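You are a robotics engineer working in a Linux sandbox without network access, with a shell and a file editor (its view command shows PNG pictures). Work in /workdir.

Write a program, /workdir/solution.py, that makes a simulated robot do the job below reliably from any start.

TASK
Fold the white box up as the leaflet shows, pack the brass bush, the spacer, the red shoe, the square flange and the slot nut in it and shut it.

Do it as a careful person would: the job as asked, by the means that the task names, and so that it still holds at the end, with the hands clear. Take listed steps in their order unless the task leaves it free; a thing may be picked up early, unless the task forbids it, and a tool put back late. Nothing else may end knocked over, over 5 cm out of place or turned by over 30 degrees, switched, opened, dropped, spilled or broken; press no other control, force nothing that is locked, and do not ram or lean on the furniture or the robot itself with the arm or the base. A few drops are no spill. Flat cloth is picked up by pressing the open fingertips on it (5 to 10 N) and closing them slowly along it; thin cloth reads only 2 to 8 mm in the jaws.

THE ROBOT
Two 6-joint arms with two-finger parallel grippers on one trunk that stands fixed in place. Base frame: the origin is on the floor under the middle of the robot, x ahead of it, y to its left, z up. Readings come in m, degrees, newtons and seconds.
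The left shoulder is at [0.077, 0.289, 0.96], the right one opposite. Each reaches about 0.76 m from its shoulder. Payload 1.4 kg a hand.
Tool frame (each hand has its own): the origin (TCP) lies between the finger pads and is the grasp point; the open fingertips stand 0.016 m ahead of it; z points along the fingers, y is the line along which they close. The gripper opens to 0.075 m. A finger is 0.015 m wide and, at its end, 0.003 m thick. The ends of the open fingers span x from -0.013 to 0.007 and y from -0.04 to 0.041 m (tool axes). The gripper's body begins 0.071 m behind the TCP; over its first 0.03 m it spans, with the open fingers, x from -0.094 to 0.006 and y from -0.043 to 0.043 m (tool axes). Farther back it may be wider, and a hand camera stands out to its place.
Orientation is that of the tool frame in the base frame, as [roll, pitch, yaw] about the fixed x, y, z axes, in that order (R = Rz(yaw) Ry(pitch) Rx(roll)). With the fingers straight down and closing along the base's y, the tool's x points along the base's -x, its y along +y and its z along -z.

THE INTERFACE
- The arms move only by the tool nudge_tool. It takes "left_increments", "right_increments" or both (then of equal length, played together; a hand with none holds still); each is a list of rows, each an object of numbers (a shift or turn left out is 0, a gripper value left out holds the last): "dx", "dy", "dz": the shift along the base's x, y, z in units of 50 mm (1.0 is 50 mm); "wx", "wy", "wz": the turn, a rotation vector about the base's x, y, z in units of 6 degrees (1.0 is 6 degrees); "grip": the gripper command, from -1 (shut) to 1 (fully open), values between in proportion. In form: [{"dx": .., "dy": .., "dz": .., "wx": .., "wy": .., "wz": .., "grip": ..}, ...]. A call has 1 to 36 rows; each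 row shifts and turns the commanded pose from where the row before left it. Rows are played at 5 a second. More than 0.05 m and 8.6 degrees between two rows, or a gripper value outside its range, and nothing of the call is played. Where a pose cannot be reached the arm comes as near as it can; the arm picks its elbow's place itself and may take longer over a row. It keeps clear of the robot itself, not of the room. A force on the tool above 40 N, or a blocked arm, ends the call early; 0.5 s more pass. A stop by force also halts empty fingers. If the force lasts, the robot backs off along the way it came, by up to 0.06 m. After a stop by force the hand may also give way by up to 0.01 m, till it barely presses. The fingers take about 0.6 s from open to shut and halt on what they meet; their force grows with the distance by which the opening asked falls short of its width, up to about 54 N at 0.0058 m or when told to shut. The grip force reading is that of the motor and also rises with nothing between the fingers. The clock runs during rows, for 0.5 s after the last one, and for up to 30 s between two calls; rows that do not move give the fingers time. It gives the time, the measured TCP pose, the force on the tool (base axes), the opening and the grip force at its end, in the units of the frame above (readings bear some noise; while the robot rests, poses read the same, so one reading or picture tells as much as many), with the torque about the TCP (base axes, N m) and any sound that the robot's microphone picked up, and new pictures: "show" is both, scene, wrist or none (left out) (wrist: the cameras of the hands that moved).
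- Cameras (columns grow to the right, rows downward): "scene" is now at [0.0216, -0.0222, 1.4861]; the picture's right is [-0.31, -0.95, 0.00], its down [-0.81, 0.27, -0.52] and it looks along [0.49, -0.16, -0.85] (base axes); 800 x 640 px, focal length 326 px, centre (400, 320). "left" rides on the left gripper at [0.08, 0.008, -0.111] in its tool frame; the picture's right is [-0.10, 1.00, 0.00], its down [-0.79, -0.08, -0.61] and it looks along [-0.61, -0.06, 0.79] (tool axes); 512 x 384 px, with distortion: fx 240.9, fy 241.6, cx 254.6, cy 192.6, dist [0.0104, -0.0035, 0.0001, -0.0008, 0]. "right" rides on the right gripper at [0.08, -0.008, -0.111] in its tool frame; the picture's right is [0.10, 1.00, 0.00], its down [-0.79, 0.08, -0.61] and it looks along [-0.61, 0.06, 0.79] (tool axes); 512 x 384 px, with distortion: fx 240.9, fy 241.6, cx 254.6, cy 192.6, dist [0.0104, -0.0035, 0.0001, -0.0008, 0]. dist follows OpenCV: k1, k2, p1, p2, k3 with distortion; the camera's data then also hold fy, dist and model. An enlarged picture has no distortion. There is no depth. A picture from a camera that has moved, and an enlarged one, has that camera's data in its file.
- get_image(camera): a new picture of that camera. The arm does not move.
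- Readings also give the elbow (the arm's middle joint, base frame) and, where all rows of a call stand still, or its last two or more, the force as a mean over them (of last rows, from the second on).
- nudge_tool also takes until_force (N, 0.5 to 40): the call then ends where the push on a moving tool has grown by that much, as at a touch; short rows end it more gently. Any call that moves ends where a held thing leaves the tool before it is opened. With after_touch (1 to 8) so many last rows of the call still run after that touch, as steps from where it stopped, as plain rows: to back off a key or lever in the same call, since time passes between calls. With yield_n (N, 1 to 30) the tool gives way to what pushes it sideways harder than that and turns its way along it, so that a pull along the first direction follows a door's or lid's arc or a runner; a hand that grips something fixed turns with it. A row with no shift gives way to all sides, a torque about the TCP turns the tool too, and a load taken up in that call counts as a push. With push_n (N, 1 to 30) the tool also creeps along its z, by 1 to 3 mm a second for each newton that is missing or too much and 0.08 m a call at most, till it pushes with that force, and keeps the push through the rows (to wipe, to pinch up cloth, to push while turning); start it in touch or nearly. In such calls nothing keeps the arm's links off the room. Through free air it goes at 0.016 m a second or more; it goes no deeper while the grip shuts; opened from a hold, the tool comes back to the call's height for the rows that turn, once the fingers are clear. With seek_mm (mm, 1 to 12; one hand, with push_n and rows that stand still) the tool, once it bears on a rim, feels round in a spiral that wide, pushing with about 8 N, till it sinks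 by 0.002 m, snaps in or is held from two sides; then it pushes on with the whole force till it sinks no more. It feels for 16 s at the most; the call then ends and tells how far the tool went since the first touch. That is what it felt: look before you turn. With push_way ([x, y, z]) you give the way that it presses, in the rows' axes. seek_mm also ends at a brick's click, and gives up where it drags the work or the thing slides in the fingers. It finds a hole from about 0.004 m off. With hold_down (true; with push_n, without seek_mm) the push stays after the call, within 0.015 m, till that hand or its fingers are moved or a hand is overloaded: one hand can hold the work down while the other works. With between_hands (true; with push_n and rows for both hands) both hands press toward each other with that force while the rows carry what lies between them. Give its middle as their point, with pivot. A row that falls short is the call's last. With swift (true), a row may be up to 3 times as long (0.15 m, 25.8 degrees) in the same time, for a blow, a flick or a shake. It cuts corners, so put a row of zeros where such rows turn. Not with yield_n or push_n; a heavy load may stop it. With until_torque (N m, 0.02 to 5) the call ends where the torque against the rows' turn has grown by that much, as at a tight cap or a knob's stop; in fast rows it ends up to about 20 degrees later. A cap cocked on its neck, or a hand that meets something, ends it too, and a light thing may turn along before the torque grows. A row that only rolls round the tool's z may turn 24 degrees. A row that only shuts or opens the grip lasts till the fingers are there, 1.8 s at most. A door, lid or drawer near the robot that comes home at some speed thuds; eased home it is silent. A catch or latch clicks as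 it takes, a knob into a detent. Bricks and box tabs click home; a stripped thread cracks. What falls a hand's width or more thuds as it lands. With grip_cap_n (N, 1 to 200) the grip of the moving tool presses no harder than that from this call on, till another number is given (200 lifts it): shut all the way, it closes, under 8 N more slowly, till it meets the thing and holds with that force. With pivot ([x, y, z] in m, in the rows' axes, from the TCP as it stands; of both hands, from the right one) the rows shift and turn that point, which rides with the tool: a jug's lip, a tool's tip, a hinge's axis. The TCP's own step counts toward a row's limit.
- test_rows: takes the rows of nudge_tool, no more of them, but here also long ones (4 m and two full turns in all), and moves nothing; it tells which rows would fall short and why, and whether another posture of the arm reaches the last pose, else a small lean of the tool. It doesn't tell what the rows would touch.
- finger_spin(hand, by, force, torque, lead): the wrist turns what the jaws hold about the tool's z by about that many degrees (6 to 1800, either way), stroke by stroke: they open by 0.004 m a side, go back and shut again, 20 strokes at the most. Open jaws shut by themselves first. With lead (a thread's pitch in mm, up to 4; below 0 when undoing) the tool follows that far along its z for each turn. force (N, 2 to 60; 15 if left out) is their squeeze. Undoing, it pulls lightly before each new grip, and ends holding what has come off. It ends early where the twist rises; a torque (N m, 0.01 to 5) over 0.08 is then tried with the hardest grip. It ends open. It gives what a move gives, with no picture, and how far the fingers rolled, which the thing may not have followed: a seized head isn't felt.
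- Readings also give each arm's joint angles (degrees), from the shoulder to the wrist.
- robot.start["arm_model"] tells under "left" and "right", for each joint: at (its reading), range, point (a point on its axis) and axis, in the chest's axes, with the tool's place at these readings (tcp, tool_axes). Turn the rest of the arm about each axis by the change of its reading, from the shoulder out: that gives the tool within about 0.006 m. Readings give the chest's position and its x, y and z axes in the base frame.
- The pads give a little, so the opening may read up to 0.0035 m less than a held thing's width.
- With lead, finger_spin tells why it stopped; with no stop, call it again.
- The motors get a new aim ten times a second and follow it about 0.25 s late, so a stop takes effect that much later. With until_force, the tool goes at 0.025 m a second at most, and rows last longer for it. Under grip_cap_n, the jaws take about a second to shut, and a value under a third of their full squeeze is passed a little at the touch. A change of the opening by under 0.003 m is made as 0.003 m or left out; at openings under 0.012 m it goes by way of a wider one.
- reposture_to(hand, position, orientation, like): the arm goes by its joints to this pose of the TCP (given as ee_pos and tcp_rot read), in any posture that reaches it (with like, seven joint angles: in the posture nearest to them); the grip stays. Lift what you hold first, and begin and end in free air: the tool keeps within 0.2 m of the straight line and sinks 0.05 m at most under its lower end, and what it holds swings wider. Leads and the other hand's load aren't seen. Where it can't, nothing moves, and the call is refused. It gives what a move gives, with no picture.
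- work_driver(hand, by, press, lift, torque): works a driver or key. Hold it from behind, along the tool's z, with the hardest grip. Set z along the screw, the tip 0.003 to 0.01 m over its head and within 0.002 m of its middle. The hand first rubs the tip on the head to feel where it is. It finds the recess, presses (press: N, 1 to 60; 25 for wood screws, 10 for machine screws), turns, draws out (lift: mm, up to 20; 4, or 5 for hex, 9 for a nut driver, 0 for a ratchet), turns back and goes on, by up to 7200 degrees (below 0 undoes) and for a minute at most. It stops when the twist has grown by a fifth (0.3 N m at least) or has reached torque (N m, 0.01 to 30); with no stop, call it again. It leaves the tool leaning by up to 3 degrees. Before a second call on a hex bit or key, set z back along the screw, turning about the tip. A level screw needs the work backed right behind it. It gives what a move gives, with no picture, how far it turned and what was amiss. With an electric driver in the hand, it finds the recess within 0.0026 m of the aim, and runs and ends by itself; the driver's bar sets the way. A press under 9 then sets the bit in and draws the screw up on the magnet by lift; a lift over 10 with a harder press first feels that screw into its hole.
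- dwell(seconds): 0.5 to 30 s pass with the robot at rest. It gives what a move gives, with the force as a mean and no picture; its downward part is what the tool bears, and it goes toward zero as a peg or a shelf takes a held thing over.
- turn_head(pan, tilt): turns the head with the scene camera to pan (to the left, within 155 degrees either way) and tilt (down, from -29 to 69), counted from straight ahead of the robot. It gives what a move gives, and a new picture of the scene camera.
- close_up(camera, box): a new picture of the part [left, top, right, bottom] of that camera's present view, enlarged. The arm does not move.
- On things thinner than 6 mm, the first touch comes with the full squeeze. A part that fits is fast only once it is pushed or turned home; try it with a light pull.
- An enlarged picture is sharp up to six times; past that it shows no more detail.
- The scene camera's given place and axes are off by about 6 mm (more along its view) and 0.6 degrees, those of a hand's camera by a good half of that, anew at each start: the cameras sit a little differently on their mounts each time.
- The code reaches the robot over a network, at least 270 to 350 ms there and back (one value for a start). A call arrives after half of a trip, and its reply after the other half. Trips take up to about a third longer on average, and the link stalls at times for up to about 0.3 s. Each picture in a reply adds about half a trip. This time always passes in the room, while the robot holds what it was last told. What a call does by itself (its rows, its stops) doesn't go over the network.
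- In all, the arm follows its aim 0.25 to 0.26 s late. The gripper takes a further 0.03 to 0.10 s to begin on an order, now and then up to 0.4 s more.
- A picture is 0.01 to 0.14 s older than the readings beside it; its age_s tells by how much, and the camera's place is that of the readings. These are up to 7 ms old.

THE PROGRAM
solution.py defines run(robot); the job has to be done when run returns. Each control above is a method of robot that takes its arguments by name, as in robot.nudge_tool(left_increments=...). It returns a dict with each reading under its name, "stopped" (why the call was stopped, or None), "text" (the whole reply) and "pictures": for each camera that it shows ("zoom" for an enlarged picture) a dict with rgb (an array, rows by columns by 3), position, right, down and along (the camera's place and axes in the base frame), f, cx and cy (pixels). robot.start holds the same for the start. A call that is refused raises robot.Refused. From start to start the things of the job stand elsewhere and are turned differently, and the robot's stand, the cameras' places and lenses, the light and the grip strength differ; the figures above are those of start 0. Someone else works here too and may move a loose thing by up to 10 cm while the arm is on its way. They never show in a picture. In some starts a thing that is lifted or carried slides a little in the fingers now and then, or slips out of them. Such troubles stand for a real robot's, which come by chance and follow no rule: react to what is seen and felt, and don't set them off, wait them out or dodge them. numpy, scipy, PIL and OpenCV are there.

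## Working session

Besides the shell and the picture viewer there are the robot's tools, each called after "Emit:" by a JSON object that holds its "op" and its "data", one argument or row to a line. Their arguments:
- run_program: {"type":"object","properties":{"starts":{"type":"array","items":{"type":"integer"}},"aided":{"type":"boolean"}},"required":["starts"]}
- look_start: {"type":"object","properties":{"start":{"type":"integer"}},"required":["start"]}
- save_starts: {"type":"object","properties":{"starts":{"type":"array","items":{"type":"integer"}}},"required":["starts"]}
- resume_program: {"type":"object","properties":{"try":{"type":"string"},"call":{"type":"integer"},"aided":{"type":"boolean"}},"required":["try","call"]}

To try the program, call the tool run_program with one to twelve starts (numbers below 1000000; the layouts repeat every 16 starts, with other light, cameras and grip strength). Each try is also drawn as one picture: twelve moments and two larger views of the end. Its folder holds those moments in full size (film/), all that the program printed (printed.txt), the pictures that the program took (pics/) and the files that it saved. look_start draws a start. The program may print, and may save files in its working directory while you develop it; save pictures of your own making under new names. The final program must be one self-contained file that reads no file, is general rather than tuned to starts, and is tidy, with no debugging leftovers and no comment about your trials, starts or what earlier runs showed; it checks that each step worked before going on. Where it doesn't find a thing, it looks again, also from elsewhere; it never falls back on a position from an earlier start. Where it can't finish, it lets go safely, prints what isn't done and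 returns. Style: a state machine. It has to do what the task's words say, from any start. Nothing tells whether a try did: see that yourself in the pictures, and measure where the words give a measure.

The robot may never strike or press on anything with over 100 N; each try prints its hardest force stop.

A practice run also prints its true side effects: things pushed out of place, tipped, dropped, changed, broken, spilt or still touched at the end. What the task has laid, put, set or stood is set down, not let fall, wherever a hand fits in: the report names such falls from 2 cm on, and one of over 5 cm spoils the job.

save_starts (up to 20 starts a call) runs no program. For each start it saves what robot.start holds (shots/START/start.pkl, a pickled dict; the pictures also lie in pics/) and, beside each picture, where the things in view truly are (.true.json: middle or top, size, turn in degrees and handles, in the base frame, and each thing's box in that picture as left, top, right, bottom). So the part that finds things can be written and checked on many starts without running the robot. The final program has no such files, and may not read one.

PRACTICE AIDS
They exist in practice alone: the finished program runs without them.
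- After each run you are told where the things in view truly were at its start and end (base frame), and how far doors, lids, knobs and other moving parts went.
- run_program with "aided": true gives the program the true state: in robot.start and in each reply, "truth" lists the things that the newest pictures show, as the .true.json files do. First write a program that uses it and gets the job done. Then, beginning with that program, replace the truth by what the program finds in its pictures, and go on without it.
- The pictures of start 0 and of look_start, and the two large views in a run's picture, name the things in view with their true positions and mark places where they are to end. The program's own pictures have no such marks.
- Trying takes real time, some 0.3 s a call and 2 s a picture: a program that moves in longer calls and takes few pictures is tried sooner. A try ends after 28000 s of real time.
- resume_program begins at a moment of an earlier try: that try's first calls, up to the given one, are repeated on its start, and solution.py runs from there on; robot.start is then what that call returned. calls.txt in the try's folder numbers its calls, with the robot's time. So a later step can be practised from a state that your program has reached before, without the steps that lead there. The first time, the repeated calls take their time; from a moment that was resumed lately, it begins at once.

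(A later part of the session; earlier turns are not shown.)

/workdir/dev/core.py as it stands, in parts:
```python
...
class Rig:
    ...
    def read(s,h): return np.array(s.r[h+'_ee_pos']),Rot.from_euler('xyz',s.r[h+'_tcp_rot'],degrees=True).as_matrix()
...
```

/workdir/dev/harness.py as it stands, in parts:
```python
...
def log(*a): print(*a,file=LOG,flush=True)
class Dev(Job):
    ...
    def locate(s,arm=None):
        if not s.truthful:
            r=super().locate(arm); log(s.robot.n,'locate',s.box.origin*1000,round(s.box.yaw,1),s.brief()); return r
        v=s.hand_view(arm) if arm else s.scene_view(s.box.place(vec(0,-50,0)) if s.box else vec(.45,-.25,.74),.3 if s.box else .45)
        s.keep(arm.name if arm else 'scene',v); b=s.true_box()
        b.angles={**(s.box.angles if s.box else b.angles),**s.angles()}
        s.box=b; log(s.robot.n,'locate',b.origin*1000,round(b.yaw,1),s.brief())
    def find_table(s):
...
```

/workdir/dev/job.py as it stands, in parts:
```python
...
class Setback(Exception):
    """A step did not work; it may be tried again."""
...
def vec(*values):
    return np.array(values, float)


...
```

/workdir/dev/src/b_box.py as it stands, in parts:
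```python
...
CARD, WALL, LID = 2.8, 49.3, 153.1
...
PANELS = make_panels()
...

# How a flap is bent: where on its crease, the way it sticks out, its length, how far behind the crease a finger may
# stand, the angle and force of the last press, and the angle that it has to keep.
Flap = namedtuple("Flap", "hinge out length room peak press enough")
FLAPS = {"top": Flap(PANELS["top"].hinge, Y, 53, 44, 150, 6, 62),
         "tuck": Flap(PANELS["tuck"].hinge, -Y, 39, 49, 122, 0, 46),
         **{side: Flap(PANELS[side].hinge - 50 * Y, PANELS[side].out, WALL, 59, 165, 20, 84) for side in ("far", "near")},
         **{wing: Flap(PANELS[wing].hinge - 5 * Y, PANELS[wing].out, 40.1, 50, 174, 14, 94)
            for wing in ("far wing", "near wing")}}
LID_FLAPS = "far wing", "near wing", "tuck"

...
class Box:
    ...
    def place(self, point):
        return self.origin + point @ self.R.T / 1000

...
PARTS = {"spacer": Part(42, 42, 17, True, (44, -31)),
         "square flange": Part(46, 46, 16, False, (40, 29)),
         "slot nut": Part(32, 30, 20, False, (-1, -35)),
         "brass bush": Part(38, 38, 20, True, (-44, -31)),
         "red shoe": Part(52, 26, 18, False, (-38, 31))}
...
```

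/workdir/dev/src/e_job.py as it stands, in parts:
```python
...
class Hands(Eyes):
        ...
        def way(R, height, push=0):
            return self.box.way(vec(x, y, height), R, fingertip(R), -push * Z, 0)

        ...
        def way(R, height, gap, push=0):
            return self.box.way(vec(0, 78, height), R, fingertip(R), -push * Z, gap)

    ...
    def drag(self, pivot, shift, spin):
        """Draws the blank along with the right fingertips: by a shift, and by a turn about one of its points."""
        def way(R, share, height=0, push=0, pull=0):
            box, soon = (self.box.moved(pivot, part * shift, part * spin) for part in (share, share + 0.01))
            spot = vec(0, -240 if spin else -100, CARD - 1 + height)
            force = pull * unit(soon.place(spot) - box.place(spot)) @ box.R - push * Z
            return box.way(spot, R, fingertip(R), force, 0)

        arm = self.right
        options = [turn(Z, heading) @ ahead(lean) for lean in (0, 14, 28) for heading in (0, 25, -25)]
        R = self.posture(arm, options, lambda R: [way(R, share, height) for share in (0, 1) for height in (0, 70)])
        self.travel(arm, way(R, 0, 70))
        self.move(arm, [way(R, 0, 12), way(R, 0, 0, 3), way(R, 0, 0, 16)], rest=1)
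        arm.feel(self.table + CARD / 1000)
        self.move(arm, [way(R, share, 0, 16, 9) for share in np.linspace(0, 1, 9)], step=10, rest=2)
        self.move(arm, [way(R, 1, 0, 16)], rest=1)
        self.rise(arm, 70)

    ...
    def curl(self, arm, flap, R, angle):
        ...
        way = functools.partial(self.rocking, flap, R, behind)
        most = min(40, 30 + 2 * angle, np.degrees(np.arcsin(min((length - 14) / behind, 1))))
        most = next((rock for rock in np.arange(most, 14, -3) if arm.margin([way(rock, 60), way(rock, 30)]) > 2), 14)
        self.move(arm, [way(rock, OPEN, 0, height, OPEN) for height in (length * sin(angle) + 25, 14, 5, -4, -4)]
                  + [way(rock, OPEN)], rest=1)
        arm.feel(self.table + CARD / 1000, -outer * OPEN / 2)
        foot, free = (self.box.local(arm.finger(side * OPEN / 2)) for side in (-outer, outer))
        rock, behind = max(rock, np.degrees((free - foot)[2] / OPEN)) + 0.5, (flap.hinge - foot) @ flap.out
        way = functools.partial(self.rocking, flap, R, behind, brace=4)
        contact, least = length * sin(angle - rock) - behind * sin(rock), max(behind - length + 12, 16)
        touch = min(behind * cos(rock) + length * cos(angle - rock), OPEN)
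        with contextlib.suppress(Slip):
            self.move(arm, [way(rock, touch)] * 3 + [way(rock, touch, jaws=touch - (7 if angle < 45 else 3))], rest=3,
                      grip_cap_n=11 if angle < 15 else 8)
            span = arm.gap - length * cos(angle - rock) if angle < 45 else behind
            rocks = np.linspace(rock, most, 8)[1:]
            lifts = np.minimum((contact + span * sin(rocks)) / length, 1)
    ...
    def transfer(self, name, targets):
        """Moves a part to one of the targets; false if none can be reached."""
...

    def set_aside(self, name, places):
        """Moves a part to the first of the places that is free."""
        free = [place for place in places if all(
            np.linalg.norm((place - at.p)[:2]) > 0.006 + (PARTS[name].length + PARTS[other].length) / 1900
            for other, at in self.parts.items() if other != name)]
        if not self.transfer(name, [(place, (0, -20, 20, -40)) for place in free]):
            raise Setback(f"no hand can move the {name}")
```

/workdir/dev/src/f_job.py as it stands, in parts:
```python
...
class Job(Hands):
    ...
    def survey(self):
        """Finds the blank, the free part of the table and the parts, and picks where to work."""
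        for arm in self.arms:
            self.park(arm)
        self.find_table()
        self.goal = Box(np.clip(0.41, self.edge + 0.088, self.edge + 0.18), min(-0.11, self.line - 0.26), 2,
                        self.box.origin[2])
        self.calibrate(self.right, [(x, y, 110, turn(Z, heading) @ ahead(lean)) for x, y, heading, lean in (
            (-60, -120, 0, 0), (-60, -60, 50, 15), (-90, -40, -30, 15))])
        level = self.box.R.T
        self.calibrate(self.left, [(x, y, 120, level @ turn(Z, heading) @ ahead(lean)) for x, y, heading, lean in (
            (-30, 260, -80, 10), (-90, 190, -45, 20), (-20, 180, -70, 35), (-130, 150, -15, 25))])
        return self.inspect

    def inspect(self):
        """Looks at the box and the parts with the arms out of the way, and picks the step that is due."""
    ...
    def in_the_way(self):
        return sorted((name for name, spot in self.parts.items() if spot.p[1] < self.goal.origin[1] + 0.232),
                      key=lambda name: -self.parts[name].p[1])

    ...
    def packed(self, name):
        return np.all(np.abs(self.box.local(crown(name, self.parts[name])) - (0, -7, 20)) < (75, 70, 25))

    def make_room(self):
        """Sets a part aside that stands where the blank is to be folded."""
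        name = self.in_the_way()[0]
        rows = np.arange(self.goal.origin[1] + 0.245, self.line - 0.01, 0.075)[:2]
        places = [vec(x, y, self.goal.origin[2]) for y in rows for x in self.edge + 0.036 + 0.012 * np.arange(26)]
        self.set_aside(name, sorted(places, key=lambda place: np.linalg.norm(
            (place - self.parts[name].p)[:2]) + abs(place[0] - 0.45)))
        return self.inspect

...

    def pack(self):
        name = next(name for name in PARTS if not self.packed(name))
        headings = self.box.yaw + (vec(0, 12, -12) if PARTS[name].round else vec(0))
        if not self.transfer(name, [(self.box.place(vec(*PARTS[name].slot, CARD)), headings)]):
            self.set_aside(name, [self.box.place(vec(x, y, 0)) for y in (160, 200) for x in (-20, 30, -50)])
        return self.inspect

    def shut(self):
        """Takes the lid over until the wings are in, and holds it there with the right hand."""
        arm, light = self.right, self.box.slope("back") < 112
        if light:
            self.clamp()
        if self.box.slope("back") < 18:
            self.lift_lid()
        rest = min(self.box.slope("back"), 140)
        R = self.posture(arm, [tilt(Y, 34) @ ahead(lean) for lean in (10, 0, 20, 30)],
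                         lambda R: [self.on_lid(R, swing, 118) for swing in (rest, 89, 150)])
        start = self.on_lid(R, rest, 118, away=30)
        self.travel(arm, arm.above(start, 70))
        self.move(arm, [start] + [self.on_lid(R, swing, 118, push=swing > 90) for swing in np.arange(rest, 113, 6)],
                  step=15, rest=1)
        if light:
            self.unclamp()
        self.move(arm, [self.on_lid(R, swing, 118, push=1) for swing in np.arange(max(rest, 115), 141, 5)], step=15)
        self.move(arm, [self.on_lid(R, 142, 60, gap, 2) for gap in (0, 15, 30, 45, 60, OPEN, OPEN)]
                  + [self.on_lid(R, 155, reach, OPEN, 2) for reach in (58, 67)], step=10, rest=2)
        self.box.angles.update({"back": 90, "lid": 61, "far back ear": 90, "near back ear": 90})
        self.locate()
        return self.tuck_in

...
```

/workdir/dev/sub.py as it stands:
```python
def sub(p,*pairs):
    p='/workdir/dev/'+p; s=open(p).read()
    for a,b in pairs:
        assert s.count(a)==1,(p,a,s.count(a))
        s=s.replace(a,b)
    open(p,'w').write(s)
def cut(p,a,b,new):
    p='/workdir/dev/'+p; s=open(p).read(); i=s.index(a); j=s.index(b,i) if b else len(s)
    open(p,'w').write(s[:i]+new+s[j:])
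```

```bash
cd /workdir; python3 - <<'E'
exec(open('dev/sub.py').read())
cut('src/f_job.py','    def pack(self):','    def shut(self):','''    def pack(self):
        """Lays one more part in the box; one that no hand can bring there is first fetched nearer."""
        waiting = [name for name in PARTS if not self.packed(name)]
        for name in waiting:
            headings = self.box.yaw + (vec(0, 12, -12) if PARTS[name].round else vec(0))
            if self.transfer(name, [(self.box.place(vec(*PARTS[name].slot, CARD)), headings)]):
                return self.inspect
        self.set_aside(waiting, [self.box.place(vec(x, y, 0)) for y in (160, 200) for x in (-20, 30, -50)])
        return self.inspect

''')
cut('src/f_job.py','        name = self.in_the_way()[0]','        return self.inspect\n\n    def place_blank','''        rows = np.arange(self.goal.origin[1] + 0.245, self.line - 0.01, 0.075)[:2]
        places = [vec(x, y, self.table) for y in rows for x in self.edge + 0.036 + 0.012 * np.arange(26)]
        self.set_aside(self.in_the_way(), sorted(places, key=lambda place: abs(place[0] - 0.42) + place[1]))
''')
cut('src/e_job.py','    def set_aside(',None,'''    def set_aside(self, names, places):
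        """Moves one of these parts to the first of the places that is free."""
        for name in names:
            free = [place for place in places if all(
                np.linalg.norm((place - at.p)[:2]) > 0.006 + (PARTS[name].length + PARTS[other].length) / 1900
                for other, at in self.parts.items() if other != name)]
            if self.transfer(name, [(place, (0, -20, 20, -40)) for place in free]):
                return
        raise Setback(f"no hand can move the {names[0]}")
''')
sub('src/e_job.py',("flap, R, behind, brace=4)","flap, R, behind, brace=flap.brace)"),("way(R, share, 0, 16, 9)","way(R, share, 0, 16, 8)"))
cut('src/b_box.py','# How a flap is bent','LID_FLAPS =','''# How a flap is bent: where on its crease, the way it sticks out, its length, how far behind the crease a finger may
# stand, the pull that keeps this finger there, the angle and force of the last press, and the angle to be kept.
Flap = namedtuple("Flap", "hinge out length room brace peak press enough")
FLAPS = {"top": Flap(PANELS["top"].hinge, Y, 53, 44, 4, 150, 6, 62),
         "tuck": Flap(PANELS["tuck"].hinge, -Y, 39, 49, 1, 122, 0, 46),
         **{side: Flap(PANELS[side].hinge - 50 * Y, PANELS[side].out, WALL, 59, 4, 165, 20, 84) for side in ("far", "near")},
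         **{wing: Flap(PANELS[wing].hinge - 5 * Y, PANELS[wing].out, 40.1, 50, 1, 174, 14, 94)
            for wing in ("far wing", "near wing")}}
''')
sub('harness.py',("        s.box=b; log(","        s.box=b; log("))
E
cat > solution.py <<'E'
import sys; sys.path.insert(0,'/workdir/dev')
import harness
def run(robot): harness.run(robot,most=70,setbacks=2)
E
```

```text
(no output)
```

Emit:
{"op": "run_program", "data": {
  "starts": [6,8,1],
  "aided": true
}}

```text
start 6: the program ran to its end; ended at 223 s after 103 calls; force stops 0; side effects: sp shoe is still touched; picture: runs/094_start6/film.png
truly, at the start (base frame, m): white box middle [0.412, -0.195, 0.742], turned 163.0 degrees; brass bush middle [0.505, 0.029, 0.75], turned -16.0 degrees; white box inside top [0.411, -0.196, 0.743], turned 163.0 degrees; spacer middle [0.567, 0.123, 0.748], turned 50.0 degrees; red shoe middle [0.521, -0.039, 0.752], turned 9.0 degrees; square flange middle [0.466, 0.123, 0.748], turned -84.0 degrees; slot nut middle [0.365, -0.013, 0.752], turned -46.0 degrees; black collet nut middle [0.339, 0.479, 0.752], turned 0.0 degrees; black collet nut middle [0.339, 0.394, 0.752], turned 0.0 degrees; black collet nut middle [0.339, 0.309, 0.752], turned 0.0 degrees; white box right side middle [0.305, -0.163, 0.742], turned to 0.0 degrees (shut 90.0, open 0.0); white box right front ear middle [0.336, -0.06, 0.742], turned to -0.0 degrees (shut 90.0, open 0.0); spring collet middle [0.459, 0.364, 0.762], turned 0.0 degrees; white box right back ear middle [0.275, -0.264, 0.741], turned to 0.0 degrees (shut 90.0, open 0.0); white box front wall middle [0.442, -0.093, 0.741], turned to -0.0 degrees (shut 90.0, open 0.0); spring collet middle [0.459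, 0.309, 0.762], turned 0.0 degrees
truly, at the end (base frame, m): white box middle [0.412, -0.194, 0.742], turned 163.0 degrees; brass bush middle [0.407, 0.136, 0.75], turned 15.0 degrees; spacer middle [0.567, 0.123, 0.748], turned 50.0 degrees; red shoe middle [0.297, 0.134, 0.773], turned 0.0 degrees; square flange middle [0.466, 0.123, 0.748], turned -84.0 degrees; slot nut middle [0.359, 0.135, 0.75], turned -2.0 degrees; black collet nut middle [0.339, 0.309, 0.752], turned 0.0 degrees; white box right front ear middle [0.336, -0.059, 0.742], turned to -0.0 degrees (shut 90.0, open 0.0); spring collet middle [0.459, 0.254, 0.762], turned 0.0 degrees; spring collet middle [0.459, 0.309, 0.762], turned 0.0 degrees; white box inner wall middle [0.458, -0.039, 0.742], turned to -0.1 degrees (shut 90.0, open 0.0); collet stand middle [0.459, 0.309, 0.748], turned -90.0 degrees; white box wall top middle [0.45, -0.066, 0.742], turned to -0.1 degrees (shut 90.0, open 0.0); black collet nut middle [0.339, 0.394, 0.752], turned 0.0 degrees; white box front wall middle [0.442, -0.092, 0.742], turned to 0.1 degrees (shut 90.0, open 0.0); black collet nut middle [0.339, 0.479, 0.752], turned 0.0 degrees
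truly, parts that move: white box right side turns from 90 (shut) to 0 (open) degrees: 0 at the start, 0 to 0 on the way, -0 at the end; white box right front ear turns from 90 (shut) to 0 (open) degrees: -0 at the start, -0 to -0 on the way, -0 at the end; white box right back ear turns from 90 (shut) to 0 (open) degrees: 0 at the start, 0 to 0 on the way, 0 at the end; white box front wall turns from 90 (shut) to 0 (open) degrees: -0 at the start, -0 to 0.1 on the way, 0.1 at the end; white box wall top turns from 90 (shut) to 0 (open) degrees: -0 at the start, -0.1 to -0 on the way, -0.1 at the end; white box back wall turns from 90 (shut) to 0 (open) degrees: 0 at the start, 0 to 0 on the way, 0 at the end; white box lid flap turns from 90 (shut) to 0 (open) degrees: 0 at the start, 0 to 0 on the way, -0 at the end; white box right lid wing turns from 90 (shut) to 0 (open) degrees: 0 at the start, 0 to 0 on the way, -0 at the end
SETBACK make_room a move was stopped (right hand out of reach, approached as far as the arm can: row 4 (row 
SETBACK make_room a move was stopped (right hand out of reach, approached as far as the arm can: row 4 (row 
SETBACK make_room a move was stopped (right hand out of reach, approached as far as the arm can: row 4 (row

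start 8: the program ran to its end; ended at 487 s after 213 calls; force stops 2, the hardest at 40 N; side effects: sample box is still touched; sample box lid is still touched; picture: runs/094_start8/film.png
truly, at the start (base frame, m): white box middle [0.506, -0.106, 0.741], turned -178.0 degrees; brass bush middle [0.606, 0.321, 0.75], turned -106.0 degrees; white box inside top [0.506, -0.108, 0.743], turned -178.0 degrees; spacer middle [0.714, 0.116, 0.748], turned 42.0 degrees; red shoe middle [0.415, 0.295, 0.749], turned 159.0 degrees; square flange middle [0.524, 0.138, 0.748], turned -120.0 degrees; slot nut middle [0.506, 0.213, 0.75], turned -136.0 degrees; white box right front ear middle [0.392, -0.002, 0.741], turned to -0.0 degrees (shut 90.0, open 0.0); white box right side middle [0.395, -0.11, 0.741], turned to 0.0 degrees (shut 90.0, open 0.0); black collet nut middle [0.389, 0.459, 0.752], turned 0.0 degrees; black collet nut middle [0.389, 0.544, 0.752], turned 0.0 degrees; black collet nut middle [0.389, 0.629, 0.752], turned 0.0 degrees; white box right back ear middle [0.399, -0.215, 0.741], turned to 0.0 degrees (shut 90.0, open 0.0); white box front wall middle [0.503, 0.0, 0.741], turned to -0.0 degrees (shut 90.0, open 0.0); white box wall top middle [0.502, 0.028, 0.741], turned to -0.0 degrees (shut 90.0, open 0.0); white box inner wall middle [0.501, 0.056, 0.741], turned to 0.0 degrees (shut 90.0, open 0.0)
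truly, at the end (base frame, m): white box middle [0.43, -0.115, 0.742], turned -167.0 degrees; white box inside top [0.431, -0.117, 0.743], turned -167.0 degrees; spacer middle [0.418, 0.134, 0.748], turned 55.0 degrees; white box lid middle [0.477, -0.317, 0.741], turned to 0.1 degrees (shut 90.0, open 0.0); white box front wall middle [0.406, -0.012, 0.742], turned to 1.3 degrees (shut 90.0, open 0.0); white box wall top middle [0.4, 0.015, 0.743], turned to 0.3 degrees (shut 90.0, open 0.0); white box lid flap middle [0.498, -0.411, 0.742], turned to 1.0 degrees (shut 90.0, open 0.0); white box inner wall middle [0.394, 0.042, 0.743], turned to -0.0 degrees (shut 90.0, open 0.0); white box left lid wing middle [0.576, -0.298, 0.742], turned to 0.6 degrees (shut 90.0, open 0.0); white box right front ear middle [0.305, -0.041, 0.766], turned to -39.4 degrees (shut 90.0, open 0.0); white box right lid wing middle [0.379, -0.343, 0.742], turned to 0.5 degrees (shut 90.0, open 0.0); white box left front ear middle [0.51, 0.007, 0.766], turned to -38.7 degrees (shut 90.0, open 0.0); white box right side middle [0.346, -0.135, 0.766], turned to 90.1 degrees (shut 90.0, open 0.0); white box left side middle [0.514, -0.096, 0.766], turned to 90.3 degrees (shut 90.0, open 0.0); white box back wall middle [0.454, -0.219, 0.742], turned to -0.1 degrees (shut 90.0, open 0.0); white box left back ear middle [0.554, -0.189, 0.766], turned to -38.4 degrees (shut 90.0, open 0.0)
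truly, parts that move: white box right front ear turns from 90 (shut) to 0 (open) degrees: -0 at the start, -78.8 to 8.6 on the way, -39.4 at the end; white box right side turns from 90 (shut) to 0 (open) degrees: 0 at the start, 0 to 161.5 on the way, 90.1 at the end; white box right back ear turns from 90 (shut) to 0 (open) degrees: 0 at the start, -78.9 to 0.7 on the way, -39.5 at the end; white box front wall turns from 90 (shut) to 0 (open) degrees: -0 at the start, -0.1 to 9.2 on the way, 1.3 at the end; white box wall top turns from 90 (shut) to 0 (open) degrees: -0 at the start, -0 to 0.3 on the way, 0.3 at the end; white box inner wall turns from 90 (shut) to 0 (open) degrees: 0 at the start, 0 to 0 on the way, -0 at the end; white box right lid wing turns from 90 (shut) to 0 (open) degrees: 0 at the start, 0 to 0.5 on the way, 0.5 at the end; white box lid flap turns from 90 (shut) to 0 (open) degrees: 0 at the start, 0 to 1 on the way, 1 at the end
SETBACK make_room what the jaws held has slipped out
SETBACK fold_sides a move was stopped (stopped in row 7 (left hand): the force on the tool passed its limit a
SETBACK place_blank a move was stopped (stopped in row 8 (right hand): the force on the tool passed its limit

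start 1: the program ran to its end; ended at 524 s after 221 calls; force stops 3, the hardest at 44 N; side effects: sample box is still touched; picture: runs/094_start1/film.png
truly, at the start (base frame, m): white box middle [0.419, -0.306, 0.741], turned 168.0 degrees; brass bush middle [0.586, -0.112, 0.75], turned -172.0 degrees; white box inside top [0.419, -0.308, 0.743], turned 168.0 degrees; spacer middle [0.608, 0.077, 0.748], turned -112.0 degrees; red shoe middle [0.462, 0.112, 0.749], turned -104.0 degrees; square flange middle [0.448, -0.062, 0.748], turned -89.0 degrees; slot nut middle [0.492, 0.02, 0.75], turned 65.0 degrees; white box right side middle [0.31, -0.283, 0.741], turned to 0.0 degrees (shut 90.0, open 0.0); white box right back ear middle [0.288, -0.386, 0.741], turned to 0.0 degrees (shut 90.0, open 0.0); white box back wall middle [0.397, -0.41, 0.741], turned to -0.0 degrees (shut 90.0, open 0.0); white box right front ear middle [0.333, -0.178, 0.741], turned to -0.0 degrees (shut 90.0, open 0.0); white box front wall middle [0.441, -0.202, 0.741], turned to -0.0 degrees (shut 90.0, open 0.0); black collet nut middle [0.339, 0.429, 0.752], turned 0.0 degrees; black collet nut middle [0.339, 0.344, 0.752], turned 0.0 degrees; white box wall top middle [0.447, -0.175, 0.741], turned to -0.0 degrees (shut 90.0, open 0.0); white box left side middle [0.528, -0.329, 0.741], turned to 0.0 degrees (shut 90.0, open 0.0)
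truly, at the end (base frame, m): white box middle [0.407, -0.161, 0.741], turned 178.0 degrees; brass bush middle [0.308, 0.102, 0.75], turned 144.0 degrees; white box inside top [0.407, -0.163, 0.743], turned 178.0 degrees; spacer middle [0.405, 0.103, 0.748], turned -115.0 degrees; red shoe middle [0.462, 0.112, 0.749], turned -104.0 degrees; slot nut middle [0.361, 0.103, 0.75], turned 179.0 degrees; white box front wall middle [0.411, -0.055, 0.742], turned to 0.3 degrees (shut 90.0, open 0.0); white box right side middle [0.296, -0.157, 0.743], turned to 2.6 degrees (shut 90.0, open 0.0); white box right back ear middle [0.292, -0.263, 0.743], turned to 0.3 degrees (shut 90.0, open 0.0); white box wall top middle [0.412, -0.027, 0.742], turned to 0.3 degrees (shut 90.0, open 0.0); white box inner wall middle [0.413, 0.0, 0.742], turned to -0.0 degrees (shut 90.0, open 0.0); white box left front ear middle [0.513, -0.061, 0.765], turned to -29.0 degrees (shut 90.0, open 0.0); white box left side middle [0.495, -0.164, 0.766], turned to 85.3 degrees (shut 90.0, open 0.0); white box right front ear middle [0.3, -0.05, 0.743], turned to 0.9 degrees (shut 90.0, open 0.0); white box back wall middle [0.403, -0.267, 0.741], turned to -0.0 degrees (shut 90.0, open 0.0); white box right lid wing middle [0.298, -0.368, 0.742], turned to 0.4 degrees (shut 90.0, open 0.0)
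truly, parts that move: white box right side turns from 90 (shut) to 0 (open) degrees: 0 at the start, 0 to 2.6 on the way, 2.6 at the end; white box right back ear turns from 90 (shut) to 0 (open) degrees: 0 at the start, 0 to 0.4 on the way, 0.3 at the end; white box back wall turns from 90 (shut) to 0 (open) degrees: -0 at the start, -0 to 0.2 on the way, -0 at the end; white box right front ear turns from 90 (shut) to 0 (open) degrees: -0 at the start, -0 to 1.4 on the way, 0.9 at the end; white box front wall turns from 90 (shut) to 0 (open) degrees: -0 at the start, -0.1 to 1.1 on the way, 0.3 at the end; white box wall top turns from 90 (shut) to 0 (open) degrees: -0 at the start, -0 to 0.3 on the way, 0.3 at the end; white box left side turns from 90 (shut) to 0 (open) degrees: 0 at the start, 0 to 149.3 on the way, 85.3 at the end; white box inner wall turns from 90 (shut) to 0 (open) degrees: 0 at the start, 0 to 0 on the way, -0 at the end
SETBACK fold_sides a move was stopped (stopped in row 7 (right hand): the force on the tool passed its limit 
SETBACK fold_sides a move was stopped (stopped in row 6 (right hand): the force on the tool passed its limit 
SETBACK fold_sides a move was stopped (stopped in row 7 (right hand): the force on the tool passed its limit
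```

```bash
cd /workdir; ls dev dev/src; wc -l dev/src/*
```

```text
dev:
__pycache__
build.py
core.py
e_job_072.bak
exp.py
fake.py
fricplot.py
harness.py
job.py
kin.py
layout.py
sheet.py
show.sh
src
sub.py
th7.pkl
vis.py

dev/src:
a_base.py
b_box.py
c_vision.py
d_cell.py
d_eyes.py
e_job.py
f_job.py
  254 dev/src/a_base.py
  177 dev/src/b_box.py
  121 dev/src/c_vision.py
  173 dev/src/d_cell.py
   21 dev/src/d_eyes.py
  305 dev/src/e_job.py
  284 dev/src/f_job.py
 1335 total
```

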